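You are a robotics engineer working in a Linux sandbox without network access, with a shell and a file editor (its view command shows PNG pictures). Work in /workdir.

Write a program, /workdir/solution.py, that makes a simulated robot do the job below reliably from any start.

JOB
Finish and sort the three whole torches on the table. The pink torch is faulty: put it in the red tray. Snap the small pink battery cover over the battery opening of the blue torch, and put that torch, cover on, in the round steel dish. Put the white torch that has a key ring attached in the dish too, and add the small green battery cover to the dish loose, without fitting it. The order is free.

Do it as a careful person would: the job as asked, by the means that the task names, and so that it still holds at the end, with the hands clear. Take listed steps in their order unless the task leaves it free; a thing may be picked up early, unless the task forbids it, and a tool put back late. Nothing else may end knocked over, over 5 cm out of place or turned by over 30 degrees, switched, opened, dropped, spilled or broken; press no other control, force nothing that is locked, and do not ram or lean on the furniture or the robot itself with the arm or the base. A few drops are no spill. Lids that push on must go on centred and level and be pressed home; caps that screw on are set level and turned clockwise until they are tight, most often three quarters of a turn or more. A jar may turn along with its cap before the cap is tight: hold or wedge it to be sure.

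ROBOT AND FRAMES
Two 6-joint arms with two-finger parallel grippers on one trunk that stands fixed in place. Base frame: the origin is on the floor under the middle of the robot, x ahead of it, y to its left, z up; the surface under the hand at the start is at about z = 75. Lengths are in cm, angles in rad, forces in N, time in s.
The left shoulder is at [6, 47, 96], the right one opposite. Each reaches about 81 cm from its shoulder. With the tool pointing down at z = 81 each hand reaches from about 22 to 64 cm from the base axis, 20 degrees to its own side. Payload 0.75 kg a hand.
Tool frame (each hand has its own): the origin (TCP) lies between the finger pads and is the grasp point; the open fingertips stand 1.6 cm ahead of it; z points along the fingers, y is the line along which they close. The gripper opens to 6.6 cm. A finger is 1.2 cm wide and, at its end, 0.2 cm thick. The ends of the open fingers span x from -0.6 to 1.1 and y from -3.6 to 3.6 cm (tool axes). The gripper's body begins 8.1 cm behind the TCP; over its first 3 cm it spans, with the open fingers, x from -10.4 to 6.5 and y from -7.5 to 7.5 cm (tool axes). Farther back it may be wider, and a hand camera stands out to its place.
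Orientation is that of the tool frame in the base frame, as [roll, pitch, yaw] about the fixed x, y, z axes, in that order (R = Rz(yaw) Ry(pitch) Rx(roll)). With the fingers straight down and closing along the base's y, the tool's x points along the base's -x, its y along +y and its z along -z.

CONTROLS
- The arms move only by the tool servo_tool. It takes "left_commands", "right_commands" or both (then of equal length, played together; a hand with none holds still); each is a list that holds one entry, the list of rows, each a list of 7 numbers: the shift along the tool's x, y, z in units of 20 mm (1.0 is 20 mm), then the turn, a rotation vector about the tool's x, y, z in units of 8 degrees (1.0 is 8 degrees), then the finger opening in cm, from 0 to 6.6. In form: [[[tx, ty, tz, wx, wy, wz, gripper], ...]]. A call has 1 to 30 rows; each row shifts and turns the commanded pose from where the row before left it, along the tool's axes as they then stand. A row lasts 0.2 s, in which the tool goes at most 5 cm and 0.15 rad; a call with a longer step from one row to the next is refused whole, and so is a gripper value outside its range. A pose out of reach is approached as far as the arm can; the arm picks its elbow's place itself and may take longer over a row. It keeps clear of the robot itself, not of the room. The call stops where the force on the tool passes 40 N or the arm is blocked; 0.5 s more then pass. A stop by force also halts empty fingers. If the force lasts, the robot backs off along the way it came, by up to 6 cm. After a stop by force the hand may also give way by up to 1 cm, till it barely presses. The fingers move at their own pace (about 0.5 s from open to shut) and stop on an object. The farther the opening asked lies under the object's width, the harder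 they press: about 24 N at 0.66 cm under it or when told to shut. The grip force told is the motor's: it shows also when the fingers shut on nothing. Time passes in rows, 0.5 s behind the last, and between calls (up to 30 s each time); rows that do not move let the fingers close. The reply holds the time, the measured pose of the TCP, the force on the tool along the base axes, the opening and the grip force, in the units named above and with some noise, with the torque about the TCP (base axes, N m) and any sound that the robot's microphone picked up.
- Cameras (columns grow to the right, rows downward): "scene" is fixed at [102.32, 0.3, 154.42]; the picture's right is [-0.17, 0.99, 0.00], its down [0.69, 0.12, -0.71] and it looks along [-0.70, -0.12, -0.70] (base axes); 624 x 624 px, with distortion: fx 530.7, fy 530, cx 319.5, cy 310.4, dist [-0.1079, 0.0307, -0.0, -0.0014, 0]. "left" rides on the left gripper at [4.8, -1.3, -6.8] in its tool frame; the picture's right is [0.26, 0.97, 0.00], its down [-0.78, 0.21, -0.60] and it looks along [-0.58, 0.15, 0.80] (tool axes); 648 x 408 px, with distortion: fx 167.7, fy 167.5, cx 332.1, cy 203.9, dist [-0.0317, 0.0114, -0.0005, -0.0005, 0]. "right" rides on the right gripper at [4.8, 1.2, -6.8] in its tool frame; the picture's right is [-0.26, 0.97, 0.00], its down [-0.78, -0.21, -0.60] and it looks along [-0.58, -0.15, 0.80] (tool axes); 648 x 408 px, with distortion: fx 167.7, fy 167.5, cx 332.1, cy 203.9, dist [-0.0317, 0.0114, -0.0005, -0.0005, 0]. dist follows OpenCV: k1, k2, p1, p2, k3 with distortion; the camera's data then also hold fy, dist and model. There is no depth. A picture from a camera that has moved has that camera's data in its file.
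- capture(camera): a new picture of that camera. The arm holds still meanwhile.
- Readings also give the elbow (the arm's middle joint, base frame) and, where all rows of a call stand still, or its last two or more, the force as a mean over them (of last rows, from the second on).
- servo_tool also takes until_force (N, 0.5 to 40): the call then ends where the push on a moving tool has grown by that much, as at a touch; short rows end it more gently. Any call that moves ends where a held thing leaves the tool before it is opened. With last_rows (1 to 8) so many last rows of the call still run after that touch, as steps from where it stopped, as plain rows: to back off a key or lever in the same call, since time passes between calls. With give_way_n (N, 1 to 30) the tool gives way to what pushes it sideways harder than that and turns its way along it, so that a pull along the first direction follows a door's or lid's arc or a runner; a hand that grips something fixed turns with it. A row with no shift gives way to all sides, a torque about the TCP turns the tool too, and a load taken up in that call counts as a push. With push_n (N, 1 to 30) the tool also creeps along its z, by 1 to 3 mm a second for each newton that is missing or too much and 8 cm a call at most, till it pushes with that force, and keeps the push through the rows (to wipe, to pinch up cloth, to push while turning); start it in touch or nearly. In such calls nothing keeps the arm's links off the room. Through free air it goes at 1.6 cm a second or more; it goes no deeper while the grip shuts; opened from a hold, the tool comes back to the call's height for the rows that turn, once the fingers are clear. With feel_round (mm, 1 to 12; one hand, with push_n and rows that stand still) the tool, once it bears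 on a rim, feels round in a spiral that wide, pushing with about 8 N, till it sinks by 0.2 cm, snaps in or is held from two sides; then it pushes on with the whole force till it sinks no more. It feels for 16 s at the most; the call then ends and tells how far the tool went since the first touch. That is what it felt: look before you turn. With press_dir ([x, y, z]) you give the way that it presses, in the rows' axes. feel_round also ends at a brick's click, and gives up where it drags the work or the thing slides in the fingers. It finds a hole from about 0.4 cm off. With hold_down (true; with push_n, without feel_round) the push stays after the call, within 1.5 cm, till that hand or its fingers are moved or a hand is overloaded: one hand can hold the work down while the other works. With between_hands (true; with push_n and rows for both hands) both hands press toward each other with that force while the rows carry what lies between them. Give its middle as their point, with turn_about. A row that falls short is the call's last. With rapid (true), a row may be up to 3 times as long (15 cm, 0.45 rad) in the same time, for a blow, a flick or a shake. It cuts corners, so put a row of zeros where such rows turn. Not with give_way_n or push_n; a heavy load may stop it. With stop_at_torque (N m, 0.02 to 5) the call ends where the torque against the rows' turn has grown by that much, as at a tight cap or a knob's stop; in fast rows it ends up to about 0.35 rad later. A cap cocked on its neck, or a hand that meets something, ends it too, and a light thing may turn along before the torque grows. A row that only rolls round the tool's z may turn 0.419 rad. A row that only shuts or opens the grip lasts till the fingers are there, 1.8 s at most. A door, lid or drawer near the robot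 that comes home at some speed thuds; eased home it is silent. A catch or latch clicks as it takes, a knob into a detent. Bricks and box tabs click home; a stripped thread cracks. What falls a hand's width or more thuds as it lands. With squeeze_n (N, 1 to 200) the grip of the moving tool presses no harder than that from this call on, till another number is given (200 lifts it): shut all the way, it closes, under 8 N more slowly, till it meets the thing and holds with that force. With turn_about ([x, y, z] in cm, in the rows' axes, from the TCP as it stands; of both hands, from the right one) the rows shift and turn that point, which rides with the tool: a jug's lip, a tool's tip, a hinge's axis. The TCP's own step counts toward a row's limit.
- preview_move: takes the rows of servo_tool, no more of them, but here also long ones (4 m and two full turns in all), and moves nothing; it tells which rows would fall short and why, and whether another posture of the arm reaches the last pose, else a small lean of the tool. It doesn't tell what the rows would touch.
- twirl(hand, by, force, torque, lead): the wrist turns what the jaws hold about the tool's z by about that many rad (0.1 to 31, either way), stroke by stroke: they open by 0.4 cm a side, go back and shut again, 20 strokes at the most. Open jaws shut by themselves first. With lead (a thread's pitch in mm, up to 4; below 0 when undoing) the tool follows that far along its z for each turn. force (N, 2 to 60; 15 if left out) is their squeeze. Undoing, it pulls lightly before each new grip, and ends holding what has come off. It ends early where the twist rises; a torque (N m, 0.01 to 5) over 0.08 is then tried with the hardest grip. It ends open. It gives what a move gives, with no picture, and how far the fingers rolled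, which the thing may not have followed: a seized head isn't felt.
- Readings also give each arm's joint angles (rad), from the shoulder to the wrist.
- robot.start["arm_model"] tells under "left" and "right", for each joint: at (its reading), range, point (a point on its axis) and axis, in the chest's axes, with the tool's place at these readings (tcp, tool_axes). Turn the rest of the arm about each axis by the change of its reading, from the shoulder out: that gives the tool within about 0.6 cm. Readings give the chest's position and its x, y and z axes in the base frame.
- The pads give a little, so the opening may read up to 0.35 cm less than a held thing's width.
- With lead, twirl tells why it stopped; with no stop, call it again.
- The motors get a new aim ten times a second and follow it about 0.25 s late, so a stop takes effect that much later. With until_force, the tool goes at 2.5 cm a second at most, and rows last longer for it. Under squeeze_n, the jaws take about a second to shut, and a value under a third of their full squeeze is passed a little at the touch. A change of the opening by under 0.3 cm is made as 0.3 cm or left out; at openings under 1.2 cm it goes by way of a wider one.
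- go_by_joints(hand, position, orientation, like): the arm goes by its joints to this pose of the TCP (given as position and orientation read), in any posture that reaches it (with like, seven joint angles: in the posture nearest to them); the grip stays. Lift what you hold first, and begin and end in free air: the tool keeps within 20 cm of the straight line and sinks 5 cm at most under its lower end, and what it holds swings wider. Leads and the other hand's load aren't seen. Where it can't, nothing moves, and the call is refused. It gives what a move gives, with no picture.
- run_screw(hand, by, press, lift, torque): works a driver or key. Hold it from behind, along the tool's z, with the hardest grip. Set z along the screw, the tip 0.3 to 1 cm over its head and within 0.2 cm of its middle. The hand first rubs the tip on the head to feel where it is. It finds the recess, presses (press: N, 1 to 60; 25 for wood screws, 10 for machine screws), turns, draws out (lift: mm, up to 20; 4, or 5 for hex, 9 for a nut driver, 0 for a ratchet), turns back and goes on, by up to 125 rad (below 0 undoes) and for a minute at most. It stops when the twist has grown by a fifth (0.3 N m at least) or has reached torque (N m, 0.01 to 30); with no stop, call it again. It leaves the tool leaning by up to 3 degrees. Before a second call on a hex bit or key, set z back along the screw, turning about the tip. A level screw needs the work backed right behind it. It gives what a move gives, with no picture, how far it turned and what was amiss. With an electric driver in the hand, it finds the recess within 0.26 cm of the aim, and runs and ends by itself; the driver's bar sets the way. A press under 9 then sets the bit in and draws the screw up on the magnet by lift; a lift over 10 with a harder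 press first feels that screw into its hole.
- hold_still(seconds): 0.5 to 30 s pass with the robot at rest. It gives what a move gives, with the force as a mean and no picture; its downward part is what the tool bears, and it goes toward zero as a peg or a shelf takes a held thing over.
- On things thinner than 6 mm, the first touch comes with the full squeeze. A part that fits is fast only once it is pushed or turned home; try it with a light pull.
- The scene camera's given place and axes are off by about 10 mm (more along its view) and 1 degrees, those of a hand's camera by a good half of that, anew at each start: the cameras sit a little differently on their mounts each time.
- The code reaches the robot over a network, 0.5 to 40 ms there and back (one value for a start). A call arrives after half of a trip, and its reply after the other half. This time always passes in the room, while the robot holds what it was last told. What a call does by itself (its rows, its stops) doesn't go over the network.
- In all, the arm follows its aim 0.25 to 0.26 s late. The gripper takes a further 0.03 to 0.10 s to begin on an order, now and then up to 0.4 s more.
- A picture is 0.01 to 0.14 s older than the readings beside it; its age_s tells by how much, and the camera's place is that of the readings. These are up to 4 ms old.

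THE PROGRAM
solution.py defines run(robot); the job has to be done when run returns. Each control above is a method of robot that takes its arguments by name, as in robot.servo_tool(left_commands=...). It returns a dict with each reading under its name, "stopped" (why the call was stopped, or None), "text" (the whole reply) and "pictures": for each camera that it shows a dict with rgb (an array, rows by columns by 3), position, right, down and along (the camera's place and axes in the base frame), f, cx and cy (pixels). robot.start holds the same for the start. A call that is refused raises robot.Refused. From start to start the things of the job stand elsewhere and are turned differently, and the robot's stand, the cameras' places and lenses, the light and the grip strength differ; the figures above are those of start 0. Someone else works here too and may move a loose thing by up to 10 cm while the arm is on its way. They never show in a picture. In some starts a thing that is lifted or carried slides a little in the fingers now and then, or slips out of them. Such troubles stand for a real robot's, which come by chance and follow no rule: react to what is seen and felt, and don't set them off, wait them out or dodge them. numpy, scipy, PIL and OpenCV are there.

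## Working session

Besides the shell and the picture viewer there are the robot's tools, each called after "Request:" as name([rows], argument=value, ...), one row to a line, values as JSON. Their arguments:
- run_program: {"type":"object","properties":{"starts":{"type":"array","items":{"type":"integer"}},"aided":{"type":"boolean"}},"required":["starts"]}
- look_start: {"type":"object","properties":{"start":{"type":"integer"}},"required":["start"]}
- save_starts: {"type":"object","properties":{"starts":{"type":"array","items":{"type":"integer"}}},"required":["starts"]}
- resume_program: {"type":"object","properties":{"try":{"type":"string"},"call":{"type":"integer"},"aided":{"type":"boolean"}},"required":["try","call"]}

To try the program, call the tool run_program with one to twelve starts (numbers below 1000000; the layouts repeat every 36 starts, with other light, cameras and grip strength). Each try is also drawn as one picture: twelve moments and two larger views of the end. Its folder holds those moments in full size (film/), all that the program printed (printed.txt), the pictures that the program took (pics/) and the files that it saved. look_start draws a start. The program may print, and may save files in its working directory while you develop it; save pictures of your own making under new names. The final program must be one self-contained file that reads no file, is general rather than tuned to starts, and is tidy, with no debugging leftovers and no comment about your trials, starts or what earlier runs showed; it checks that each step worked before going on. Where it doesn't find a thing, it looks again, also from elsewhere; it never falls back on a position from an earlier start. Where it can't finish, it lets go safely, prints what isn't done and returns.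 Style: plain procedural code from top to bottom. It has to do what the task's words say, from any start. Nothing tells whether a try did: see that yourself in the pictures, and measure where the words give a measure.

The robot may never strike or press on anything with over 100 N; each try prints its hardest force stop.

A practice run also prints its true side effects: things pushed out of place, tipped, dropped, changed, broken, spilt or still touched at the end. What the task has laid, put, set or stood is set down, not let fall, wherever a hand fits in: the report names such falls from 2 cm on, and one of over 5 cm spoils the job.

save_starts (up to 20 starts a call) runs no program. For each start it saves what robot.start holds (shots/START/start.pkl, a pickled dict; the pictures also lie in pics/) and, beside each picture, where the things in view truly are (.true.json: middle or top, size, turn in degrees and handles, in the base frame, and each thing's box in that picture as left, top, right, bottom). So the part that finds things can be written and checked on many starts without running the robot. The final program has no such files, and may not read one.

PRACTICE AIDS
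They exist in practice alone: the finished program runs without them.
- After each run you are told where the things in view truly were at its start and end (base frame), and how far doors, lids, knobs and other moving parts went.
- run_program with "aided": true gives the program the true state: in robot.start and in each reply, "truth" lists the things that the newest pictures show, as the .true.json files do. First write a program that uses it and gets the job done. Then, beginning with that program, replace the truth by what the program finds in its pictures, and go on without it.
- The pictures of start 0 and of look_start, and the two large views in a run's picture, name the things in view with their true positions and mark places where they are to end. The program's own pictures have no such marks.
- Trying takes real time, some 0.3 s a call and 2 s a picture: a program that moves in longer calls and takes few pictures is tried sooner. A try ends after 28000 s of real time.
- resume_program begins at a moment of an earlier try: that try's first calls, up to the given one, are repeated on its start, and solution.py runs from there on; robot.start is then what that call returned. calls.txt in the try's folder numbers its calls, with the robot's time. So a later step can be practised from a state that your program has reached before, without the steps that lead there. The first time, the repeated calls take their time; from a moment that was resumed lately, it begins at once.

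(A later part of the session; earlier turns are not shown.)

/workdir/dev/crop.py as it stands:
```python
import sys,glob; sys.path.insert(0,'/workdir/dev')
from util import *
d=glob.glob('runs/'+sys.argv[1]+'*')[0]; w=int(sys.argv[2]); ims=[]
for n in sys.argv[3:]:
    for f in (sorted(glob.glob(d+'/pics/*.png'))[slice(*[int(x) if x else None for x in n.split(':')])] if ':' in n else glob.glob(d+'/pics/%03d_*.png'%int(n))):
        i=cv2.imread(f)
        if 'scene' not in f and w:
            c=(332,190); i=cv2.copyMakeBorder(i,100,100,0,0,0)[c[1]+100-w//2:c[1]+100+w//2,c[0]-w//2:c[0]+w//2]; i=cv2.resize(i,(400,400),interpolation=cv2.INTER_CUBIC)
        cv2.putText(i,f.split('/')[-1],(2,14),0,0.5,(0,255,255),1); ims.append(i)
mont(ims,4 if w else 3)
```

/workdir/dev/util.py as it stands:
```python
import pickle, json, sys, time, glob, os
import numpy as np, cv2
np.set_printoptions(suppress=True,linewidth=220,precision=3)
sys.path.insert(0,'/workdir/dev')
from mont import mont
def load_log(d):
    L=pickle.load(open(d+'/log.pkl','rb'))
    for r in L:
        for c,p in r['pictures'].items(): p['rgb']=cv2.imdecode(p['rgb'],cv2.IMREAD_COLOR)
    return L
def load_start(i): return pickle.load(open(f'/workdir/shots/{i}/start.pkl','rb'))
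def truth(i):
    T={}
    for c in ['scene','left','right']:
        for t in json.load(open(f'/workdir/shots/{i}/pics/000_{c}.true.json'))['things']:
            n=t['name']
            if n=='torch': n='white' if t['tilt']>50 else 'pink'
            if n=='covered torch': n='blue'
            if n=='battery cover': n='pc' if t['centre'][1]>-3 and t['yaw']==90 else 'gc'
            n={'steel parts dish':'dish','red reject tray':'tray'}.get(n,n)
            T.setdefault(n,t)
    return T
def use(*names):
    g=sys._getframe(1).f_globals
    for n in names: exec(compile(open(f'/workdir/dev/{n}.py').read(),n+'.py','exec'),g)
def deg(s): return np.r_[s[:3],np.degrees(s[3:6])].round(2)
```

```bash
cd /workdir; cat runs/017*/printed.txt | tr -s ' ' | cut -c1-150 | head -48;  python dev/crop.py 017 170 -24:
```

```text
1.0
0.868421052631579
torch 1.00 [25.013 6.415 76.656] [ 0.3 7.3 -30.9]
 settle 1 True [ 0.02 0.17 0.58 0.03 -0.57 -0.85] True
torch 1.00 [25.01 6.42 76.603] [ 0.3 7.3 -31. ]
 settle 1 True [ 0.11 -0.15 -0.14 -0.22 0.03 -0.62] True
torch 1.00 [25.002 6.427 76.557] [ 0.4 7.1 -31.2]
2.19
 T [([24.9, 6.5, 76.5], -33.0, 7), ([35.0, 10.0, 75.2], 90.0, 0)]
torch 0.95 [25.083 6.477 76.624] [ 2.5 6.6 -32.3]
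 T [([26.7, -2.4, 78.9], 90.0, 8), ([35.0, 10.0, 75.2], 90.0, 0)]
torch 0.89 [26.884 -2.443 79.005] [ 1. 7.5 90.7]
 settle 0 True [ 0.04 -0.17 -0.46 -0.41 -0.24 -0.34] True
 T [([26.7, -2.8, 76.8], 90.0, 7), ([35.0, 10.0, 75.2], 90.0, 0)]
 T [([26.7, -2.7, 76.5], 90.0, 7), ([35.0, 10.0, 75.2], 90.0, 0)]
torch 0.96 [26.941 -2.779 76.56 ] [ 0.3 7.2 90.5]
 settle 0 True [ 1.28 -0.39 -0.1 -1.07 -2.26 -1.55] True
 T [([25.6, -2.7, 76.4], 89.0, 22), ([35.0, 10.0, 75.2], 90.0, 0)]
2.25
 T [([25.5, -2.7, 76.4], 89.0, 22), ([35.0, 10.0, 75.2], 90.0, 0)]
torch 0.09 [27.107 -2.913 76.559] [ 8.5 7.4 79.7]
STATE a 48
cover 0.56 [35.275 9.947 75.001] [ 0. -0. 89.6]
 settle 1 True [-0.07 -0.11 0.31 -0.46 0.31 0.52] True
 settle 1 True [-0.12 0.08 0.01 -0.28 0.16 0.01] True
 settle 0 True [-0. 0.24 -0.26 0.1 -0.04 -0.7 ] True
 T [([25.5, -2.6, 76.6], 89.0, 22), ([35.0, 10.0, 75.3], 90.0, 2)]
held0 [-0.529 -0.037 1.601] [-179.8 23.9 -179.7]
 settle 0 True [ 0.07 -0.07 0.16 -0.33 -0.11 0.63] True
1.11
 T [([25.5, -2.6, 76.6], 89.0, 22), ([34.9, 10.1, 81.1], 89.0, 2)]
held 0.94 [-0.491 -0.035 1.549] [-179.3 25.4 -178.9]
 settle 0 True [ 0.09 0.06 -0.15 0.22 0.05 0.13] True
held 0.91 [-0.552 -0.017 1.61 ] [-179.5 23.6 -179.2]
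torch 0.35 [26.602 -2.974 76.588] [23.2 18.9 56.7]
 T [([25.5, -2.6, 76.6], 89.0, 22), ([26.9, 0.3, 81.5], 80.0, 14)]
 !! 66 stopped in row 9 (left hand): the held thing left the tool; the commanded pose is now the measured one
 settle 0 False [-0.28 -0.49 0.55 -1.19 0.46 0.61] True
held 0.00 [-0.529 -0.037 1.601] [-179.8 23.9 -179.7]
torch 0.22 [26.892 -3.308 76.578] [ 7. 37.2 61.6]
 T [([25.7, -2.8, 76.6], 89.0, 22), ([27.6, -1.6, 76.3], -33.0, 131)]
torch 0.27 [26.546 -2.987 76.539] [31. 16.8 75.2]
 creep 10 [-0.04 -0.01 0.11 0.13 0.4 0.2 ]
cover in torch [-1.022 0.014 2.045] [-0.5 -0.1 -0.2]
 T [([25.8, -2.8, 76.6], 89.0, 21), ([28.3, -1.2, 75.2], -44.0, 173)]
STATE b 79
[ 2.5 -2.8 6.6]
held 0.00 [-0.529 -0.037 1.601] [-179.8 23.9 -179.7]
```

View /workdir/tmp/m.png

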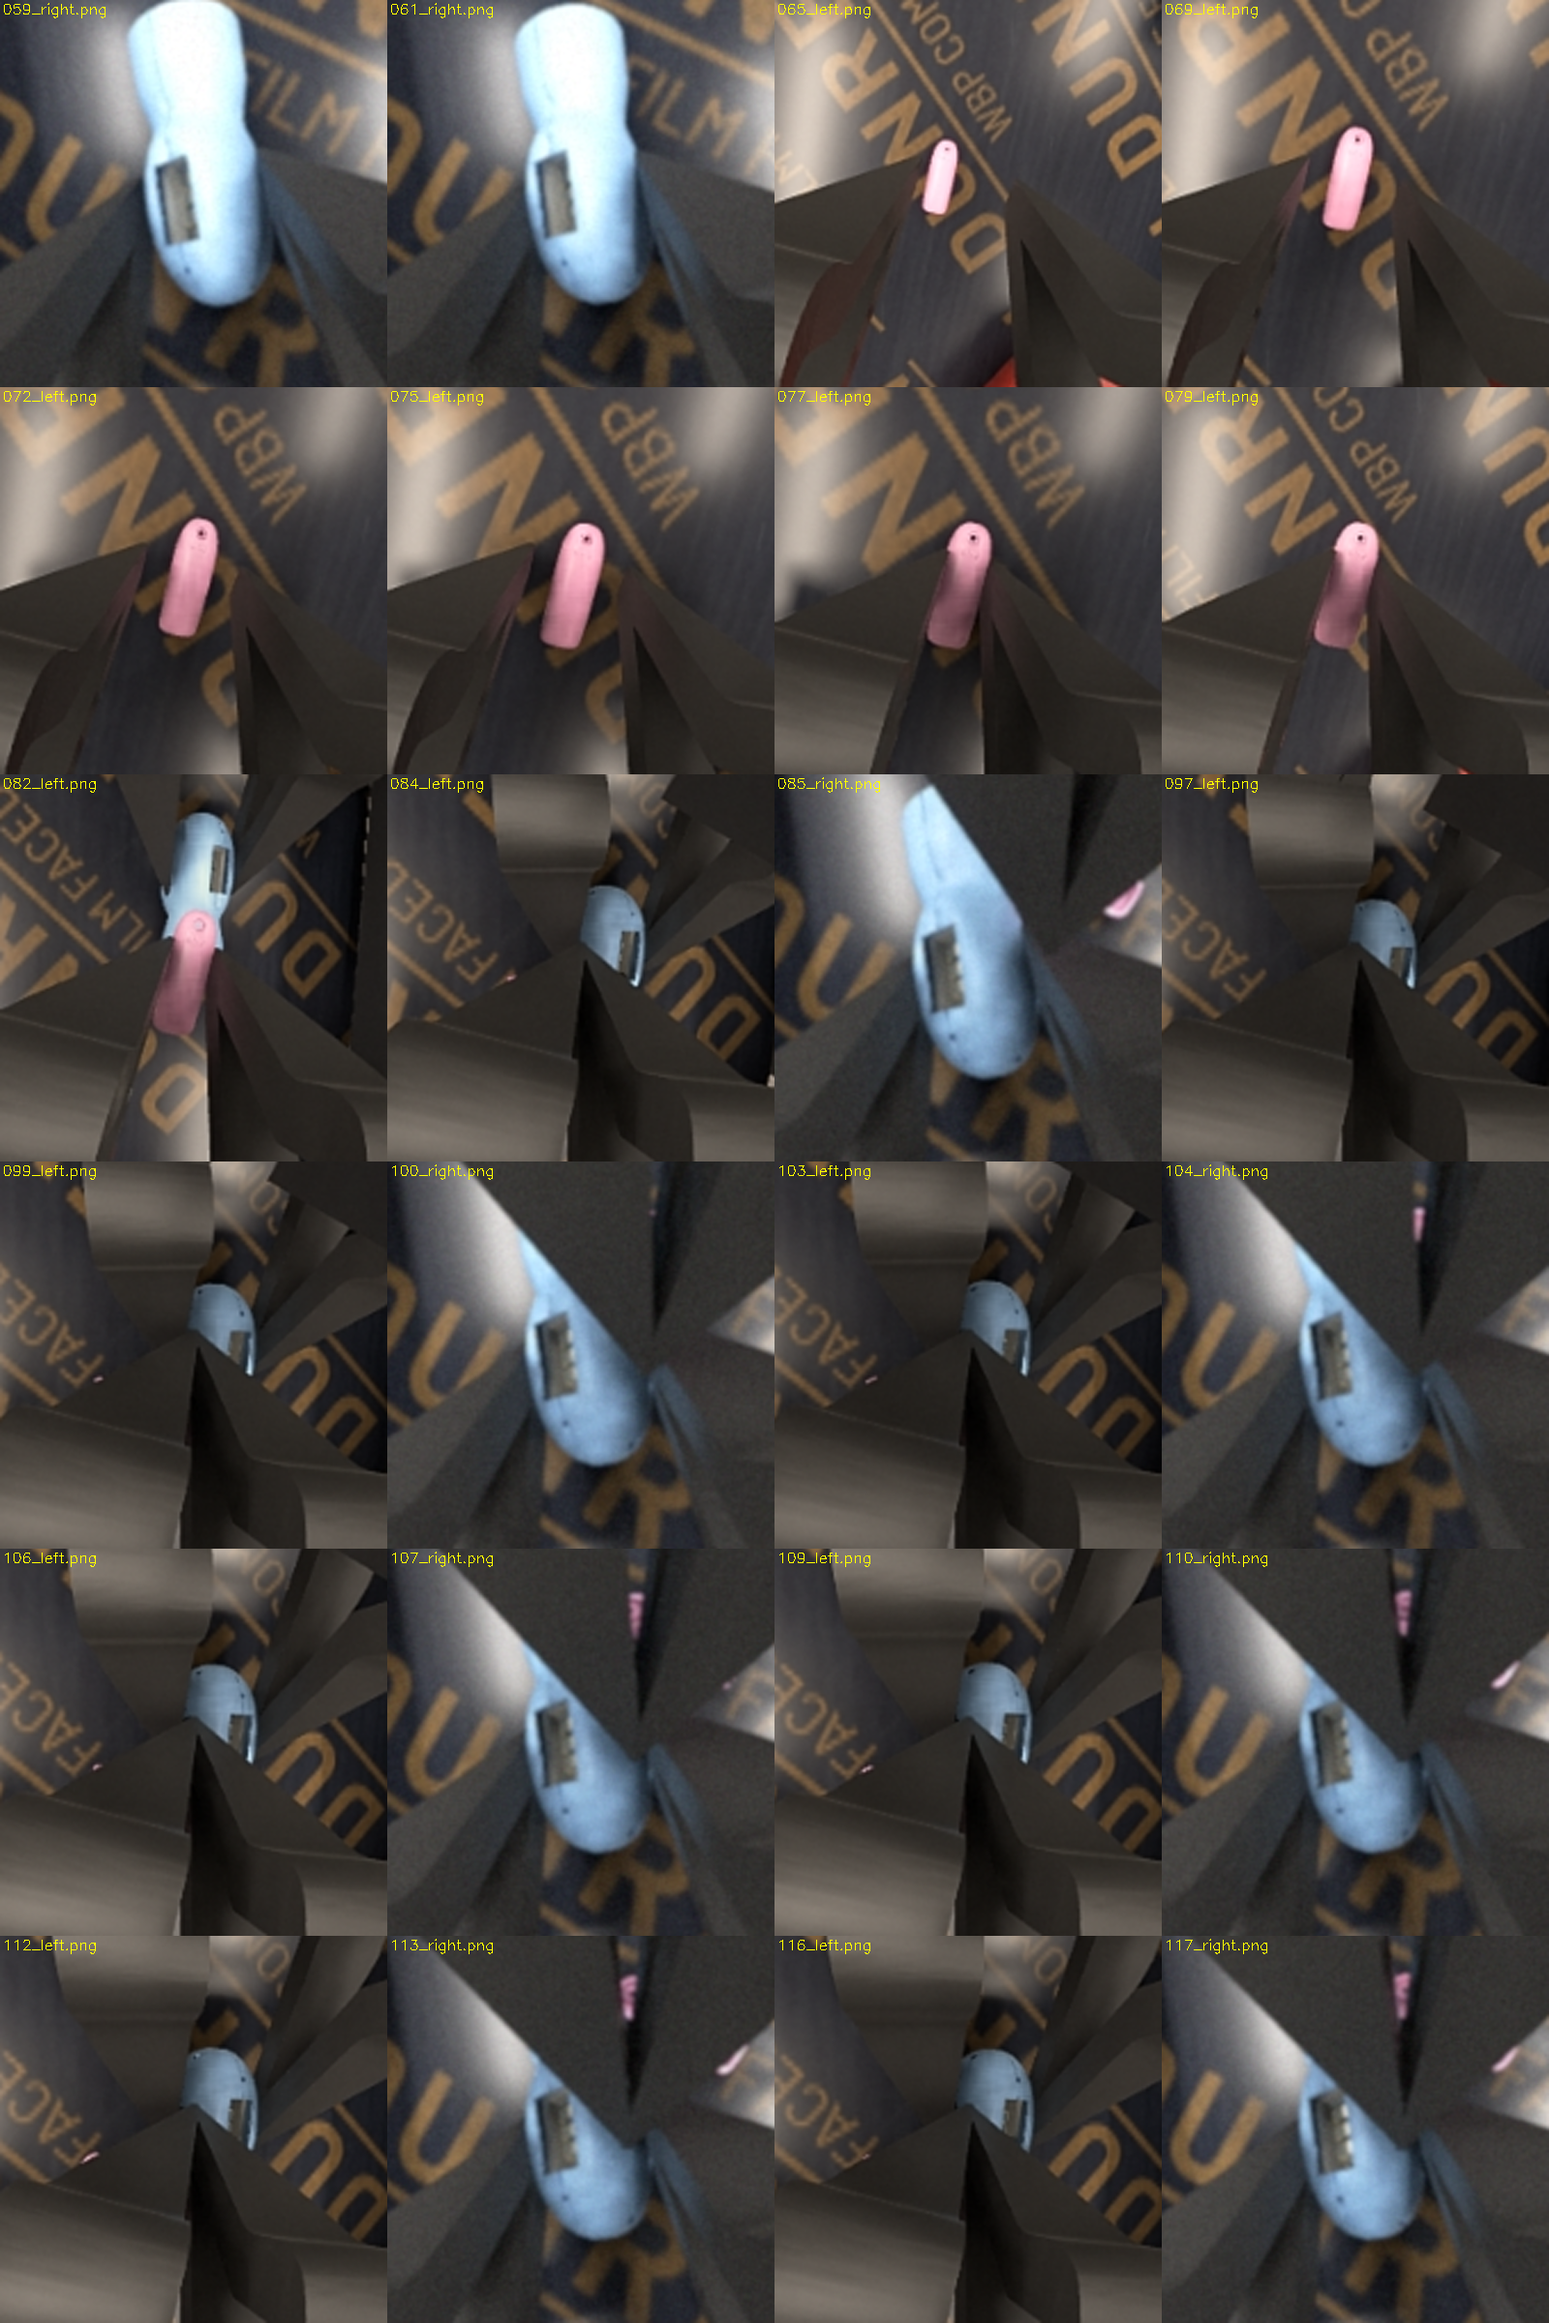

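```bash
cd /workdir; ls; ls dev; cat mk.sh; wc -l dev/*.py; cat dev/geo.py dev/kin.py dev/arm.py
```

```text
__pycache__
dev
mk.sh
pics
runs
shots
solution.py
start0
tmp
arm.py
base.py
crop.py
e1.py
e10.py
e2.py
e3.py
e4.py
e5.py
e6.py
e7.py
e8.py
e9.py
fing.py
geo.py
hook.py
hook2.py
kin.py
models.py
mont.py
reg.py
see.py
shape.py
util.py
#!/bin/bash
cd /workdir; cat dev/geo.py dev/kin.py dev/arm.py dev/reg.py dev/fing.py dev/shape.py dev/models.py dev/see.py dev/hook.py dev/hook2.py dev/$1.py > solution.py; python -m py_compile solution.py
  167 dev/arm.py
   42 dev/base.py
   10 dev/crop.py
   38 dev/e1.py
   57 dev/e10.py
   25 dev/e2.py
   29 dev/e3.py
   31 dev/e4.py
   13 dev/e5.py
   29 dev/e6.py
   61 dev/e7.py
   19 dev/e8.py
   20 dev/e9.py
   71 dev/fing.py
   98 dev/geo.py
   30 dev/hook.py
   25 dev/hook2.py
   40 dev/kin.py
   31 dev/models.py
   11 dev/mont.py
  145 dev/reg.py
   56 dev/see.py
   76 dev/shape.py
   26 dev/util.py
 1150 total
import numpy as np
import cv2
from scipy.interpolate import PchipInterpolator
from scipy.ndimage import gaussian_filter1d
from scipy.optimize import least_squares
from scipy.spatial.transform import Rotation

TABLE = 75.0            # height of the table top (cm)


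# ---------------------------------------------------------------- poses and cameras

def frame(position, rotation=None):
    """A 4 x 4 pose."""
    pose = np.eye(4)
    pose[:3, 3] = position
    if rotation is not None:
        pose[:3, :3] = rotation
    return pose


def turn(vector):
    return Rotation.from_rotvec(vector).as_matrix()


def nudged(pose, step):
    """The pose shifted by step[:3] and turned in place by step[3:], both in the outer axes."""
    return frame(pose[:3, 3] + step[:3], turn(step[3:6]) @ pose[:3, :3])


def gap(start, end):
    """The step that takes one pose to the other (see nudged)."""
    spin = Rotation.from_matrix(end[:3, :3] @ start[:3, :3].T).as_rotvec()
    return np.r_[end[:3, 3] - start[:3, 3], spin]


def carry(pose, points):
    return np.asarray(points, float) @ pose[:3, :3].T + pose[:3, 3]


def inv(pose):
    return frame(-pose[:3, :3].T @ pose[:3, 3], pose[:3, :3].T)


def make_view(picture):
    """A picture with its lens and the pose that the robot gives for its camera."""
    axes = np.column_stack([picture["right"], picture["down"], picture["along"]])
    pose = frame(picture["position"], Rotation.from_matrix(axes).as_matrix())
    lens = np.array([[picture["f"], 0, picture["cx"]],
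                     [0, picture.get("fy", picture["f"]), picture["cy"]], [0, 0, 1]], float)
    return {"rgb": np.ascontiguousarray(picture["rgb"]), "lens": lens, "given": pose, "pose": pose.copy(),
            "dist": np.array(picture.get("dist", np.zeros(5)), float)}


def project(view, points, pose=None):
    """Pixels of points; those behind the camera land far outside the picture."""
    local = carry(inv(view["pose"] if pose is None else pose), points)
    depth = np.maximum(local[..., 2], 1e-3)
    x, y = np.clip(local[..., 0] / depth, -4, 4), np.clip(local[..., 1] / depth, -4, 4)
    k1, k2, p1, p2, k3 = view["dist"]
    r2 = x * x + y * y
    radial = 1 + r2 * (k1 + r2 * (k2 + r2 * k3))
    u = x * radial + 2 * p1 * x * y + p2 * (r2 + 2 * x * x)
    v = y * radial + p1 * (r2 + 2 * y * y) + 2 * p2 * x * y
    lens = view["lens"]
    return np.stack([lens[0, 0] * u + lens[0, 2], lens[1, 1] * v + lens[1, 2]], -1)


def rays(view, pixels):
    """Viewing directions of pixels in the camera's axes, at depth 1."""
    pixels = np.asarray(pixels, float).reshape(-1, 1, 2)
    flat = cv2.undistortPointsIter(pixels, view["lens"], view["dist"], None, None,
                                   (cv2.TERM_CRITERIA_COUNT, 30, 0))[:, 0]
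    return np.c_[flat, np.ones(len(flat))]


def on_level(pose, directions, z):
    """Where the rays of a camera meet the level z."""
    outward = directions @ pose[:3, :3].T
    reach = (z - pose[2, 3]) / np.minimum(outward[:, 2], -1e-3)
    return pose[:3, 3] + outward * reach[:, None]


def sample(image, pixels):
    pixels = pixels.astype(np.float32)
    return cv2.remap(image, pixels[..., 0], pixels[..., 1], cv2.INTER_LINEAR, borderMode=cv2.BORDER_REPLICATE)


def inside(view, pixels, margin=2):
    height, width = view["rgb"].shape[:2]
    return ((pixels[..., 0] > margin) & (pixels[..., 0] < width - 1 - margin)
            & (pixels[..., 1] > margin) & (pixels[..., 1] < height - 1 - margin))


def level_grid(corner, shape, cell, z):
    """Points of a grid on the level z: rows go along x, columns along y."""
    x, y = np.meshgrid(corner[0] + cell * np.arange(shape[0]), corner[1] + cell * np.arange(shape[1]), indexing="ij")
    return np.stack([x, y, np.full_like(x, z)], -1)


# ---------------------------------------------------------------- arm kinematics

def make_chain(start, side):
    """The arm's six real joints in the base frame."""
    model = start["arm_model"][side]
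    chest = frame(start["chest position"], np.array(start["chest axes"], float).T)
    real = [i for i, axis in enumerate(model["axis"]) if np.linalg.norm(axis) > 0.5]
    axes = np.array(model["axis"], float)[real] @ chest[:3, :3].T
    tool = frame(model["tcp"], Rotation.from_matrix(np.array(model["tool_axes"], float).T).as_matrix())
    return {"real": real, "at": np.array(model["at"])[real], "range": np.array(model["range"])[real],
            "points": carry(chest, np.array(model["point"])[real]), "tool": chest @ tool,
            "axes": axes / np.linalg.norm(axes, axis=1, keepdims=True)}


def forward(chain, angles):
    """The tool's pose at these joint angles, and its Jacobian (cm and rad per rad)."""
    moved, points, axes = np.eye(4), [], []
    for point, axis, change in zip(chain["points"], chain["axes"], angles - chain["at"]):
        points.append(carry(moved, point))
        axes.append(moved[:3, :3] @ axis)
        spin = cv2.Rodrigues(axis * change)[0]
        moved = moved @ frame(point - spin @ point, spin)
    tool = moved @ chain["tool"]
    return tool, np.c_[np.cross(axes, tool[:3, 3] - np.array(points)), axes].T


def solve_joints(chain, pose, seed):
    """Joint angles near the seed that give the pose, or None."""
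    angles, weight = np.array(seed, float), np.array([1, 1, 1, 20, 20, 20])
    for _ in range(40):
        tool, jacobian = forward(chain, angles)
        miss = gap(tool, pose) * weight
        if np.linalg.norm(miss) < 0.003:
            return angles
        jacobian = jacobian * weight[:, None]
        step = np.linalg.solve(jacobian.T @ jacobian + 0.5 * np.eye(6), jacobian.T @ miss)
        angles += step / max(1, np.abs(step).max() / 0.4)
    return None


# ---------------------------------------------------------------- moving an arm
# The joints are soft and have friction: a joint rests `sag` off its aim, and trails it by `band`
# against the way it last went. Both are learnt while moving and taken out of the commands.
# `drift` is the step from the pose that is read to where the hand camera shows the tool to be.

STRAIGHT_DOWN = np.diag([-1.0, 1.0, -1.0])
JOINT_STEP = np.array([0.05, 0.045, 0.06, 0.09, 0.09, 0.13])      # rad in one row
WIDE = 6.6


def make_arm(robot, side):
    chain = make_chain(robot.start, side)
    arm = {"robot": robot, "side": side, "chain": chain, "joints": chain["at"], "grip": WIDE, "drift": np.zeros(6),
           "sag": np.array([0, 0.012, 0.005, 0, 0, 0]), "band": np.array([3, 17, 9, 7, 4, 3]) / 1000,
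           "doubt": np.tile(np.diag([0.008, 0.004]) ** 2, (6, 1, 1)), "heard": ""}
    take_readings(arm, robot.start)
    arm["aim"] = arm["read"]
    arm["mount"] = arm["given mount"] = inv(arm["read"]) @ make_view(robot.start["pictures"][side])["given"]
    return arm


def take_readings(arm, reply):
    side = arm["side"]
    arm["read"] = frame(reply[side + "_position"], Rotation.from_euler("xyz", reply[side + "_orientation"]).as_matrix())
    angles = np.array(reply[side + "_joint angles"])[arm["chain"]["real"]]
    solved = solve_joints(arm["chain"], arm["read"], angles)
    arm["joints"] = angles if solved is None else solved
    arm["opening"], arm["force"] = reply[side + "_opening"], np.array(reply[side + "_force"])


def tool_pose(arm):
    """Where the tool truly is."""
    return nudged(arm["read"], arm["drift"])


def hand(position, yaw, lean=(0, 0)):
    """A tool pose: fingers down and turned by yaw, then leant so that they point toward lean (x, y in rad)."""
    return frame(position, turn([lean[1], -lean[0], 0]) @ turn([0, 0, yaw]) @ STRAIGHT_DOWN)


def yaw_and_lean(pose):
    along = pose[:3, 2]
    flat = np.linalg.norm(along[:2])
    lean = along[:2] / max(flat, 1e-9) * np.arctan2(flat, -along[2])
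    upright = turn([-lean[1], lean[0], 0]) @ pose[:3, :3] @ STRAIGHT_DOWN
    return np.arctan2(upright[1, 0], upright[0, 0]), lean


def wrapped(angle):
    return (angle + np.pi) % (2 * np.pi) - np.pi


def raised(pose, height):
    return frame(pose[:3, 3] + [0, 0, height], pose[:3, :3])


def within_range(chain, angles, margin):
    return angles is not None and bool(np.all((angles > chain["range"][:, 0] + margin)
                                              & (angles < chain["range"][:, 1] - margin)))


def joints_for(arm, pose):
    """The joint angles for a true tool pose, or None where it is out of reach."""
    chain = arm["chain"]
    goal = nudged(pose, -arm["drift"])
    outward = goal[:2, 3] - chain["points"][0, :2]
    bearing = np.arctan2(outward[1], outward[0])
    seed = np.array([bearing * chain["axes"][0, 2], 0.5, 1.4, 0, 1.2, 0])
    upright = forward(chain, seed)
    seed[5] = wrapped(yaw_and_lean(goal)[0] - yaw_and_lean(upright[0])[0]) * np.sign(upright[1][5, 5])
    angles = solve_joints(chain, goal, seed)
    if angles is not None:
        angles[5] = wrapped(angles[5])
    return angles if within_range(chain, angles, 0.03) else None


def joint_path(arm, start, angles, end, step):
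    """Joint angles along the straight way between two read poses, with the wrist turning whichever
    way its range allows; None where there is no such way."""
    (yaw, lean), (end_yaw, end_lean) = yaw_and_lean(start), yaw_and_lean(end)
    short = wrapped(end_yaw - yaw)
    for swing in (short, short - np.copysign(2 * np.pi, short)):
        count = int(np.ceil(max(np.linalg.norm(end[:3, 3] - start[:3, 3]) / step, abs(swing) / 0.12,
                                np.linalg.norm(end_lean - lean) / 0.07, 1)))
        path = [angles]
        for part in np.arange(1, count + 1) / count:
            pose = hand(start[:3, 3] + part * (end[:3, 3] - start[:3, 3]), yaw + part * swing,
                        lean + part * (end_lean - lean))
            solved = solve_joints(arm["chain"], pose, path[-1])
            if not (within_range(arm["chain"], solved, 0.01) or part < 0.2 and solved is not None):
                break
            pieces = int(np.ceil(max(np.max(np.abs(solved - path[-1]) / JOINT_STEP), 1)))
            path += list(np.linspace(path[-1], solved, pieces + 1)[1:])
        else:
            return path[1:]
    return None


def rows_between(start, aims, grip):
    """servo_tool rows that take the commanded pose through the aims, and the pose after each row."""
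    rows, poses = [], []
    for aim in aims:
        whole = gap(start, aim)
        count = int(np.ceil(max(np.linalg.norm(whole[:3]) / 4.8, np.linalg.norm(whole[3:]) / 0.145, 1)))
        for _ in range(count):
            step = start[:3, :3].T @ (whole / count).reshape(2, 3).T
            rows.append([*map(float, step[:, 0] / 2), *map(float, step[:, 1] / np.radians(8)), float(grip)])
            start = nudged(start, whole / count)
            poses.append(start)
    return rows, poses


def send(arm, aims, **options):
    """Commands the aims one after the other; tells whether all were played."""
    rows, poses = rows_between(arm["aim"], aims, arm["grip"])
    for first in range(0, len(rows), 30):
        reply = arm["robot"].servo_tool(**{arm["side"] + "_commands": [rows[first:first + 30]]}, **options)
        take_readings(arm, reply)
        arm["aim"] = poses[:first + 30][-1]
        arm["heard"] += reply["text"]
        if reply["stopped"] or "out of reach" in reply["text"]:
            arm["aim"] = arm["read"] if reply["stopped"] else forward(arm["chain"], arm["joints"] - arm["sag"])[0]
            arm["doubt"][:, 0, 0] += 0.01 ** 2
            return False
    return True


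def follow(arm, path, **options):
    """Leads the joints along a path, ahead by their friction, then eases the aims to where they rest."""
    start, anchor, way, aims = arm["joints"], arm["joints"], np.zeros(6), []
    for angles in path:
        moving = np.abs(angles - anchor) > 0.0008
        way = np.where(moving, np.sign(angles - anchor), way)
        anchor = np.where(moving, angles, anchor)
        led = angles - arm["sag"] + way * arm["band"]
        aims.append(forward(arm["chain"], led)[0])
    if not send(arm, aims + [aims[-1]] * 3 + [forward(arm["chain"], path[-1] - arm["sag"])[0]], **options):
        return False
    travel = min(np.abs(path[-1] - start)[:5].max(), 0.5)
    arm["doubt"] += np.diag([0.02 * travel + 0.0005, 0.004 * travel + 0.0002]) ** 2
    for joint in np.flatnonzero(way):
        sight, doubt = np.array([1, -way[joint]]), arm["doubt"][joint]
        surprise = arm["joints"][joint] - path[-1][joint]
        gain = doubt @ sight / (sight @ doubt @ sight + 0.002 ** 2)
        arm["sag"][joint] += gain[0] * surprise
        arm["band"][joint] = max(arm["band"][joint] + gain[1] * surprise, 0.001)
        doubt -= np.outer(gain, sight @ doubt)
    return True


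def move(arm, *poses, step=2.0, **options):
    """Takes the tool through true poses in straight lines; tells whether it got through."""
    start, path = arm["read"], [arm["joints"]]
    for pose in poses:
        end = nudged(pose, -arm["drift"])
        piece = joint_path(arm, start, path[-1], end, step)
        if piece is None:
            return False
        start, path = end, path + piece
    return follow(arm, path[1:], **options)


def set_grip(arm, opening, squeeze=200):
    arm["grip"] = opening
    send(arm, [arm["aim"]] * 3, squeeze_n=squeeze)
```

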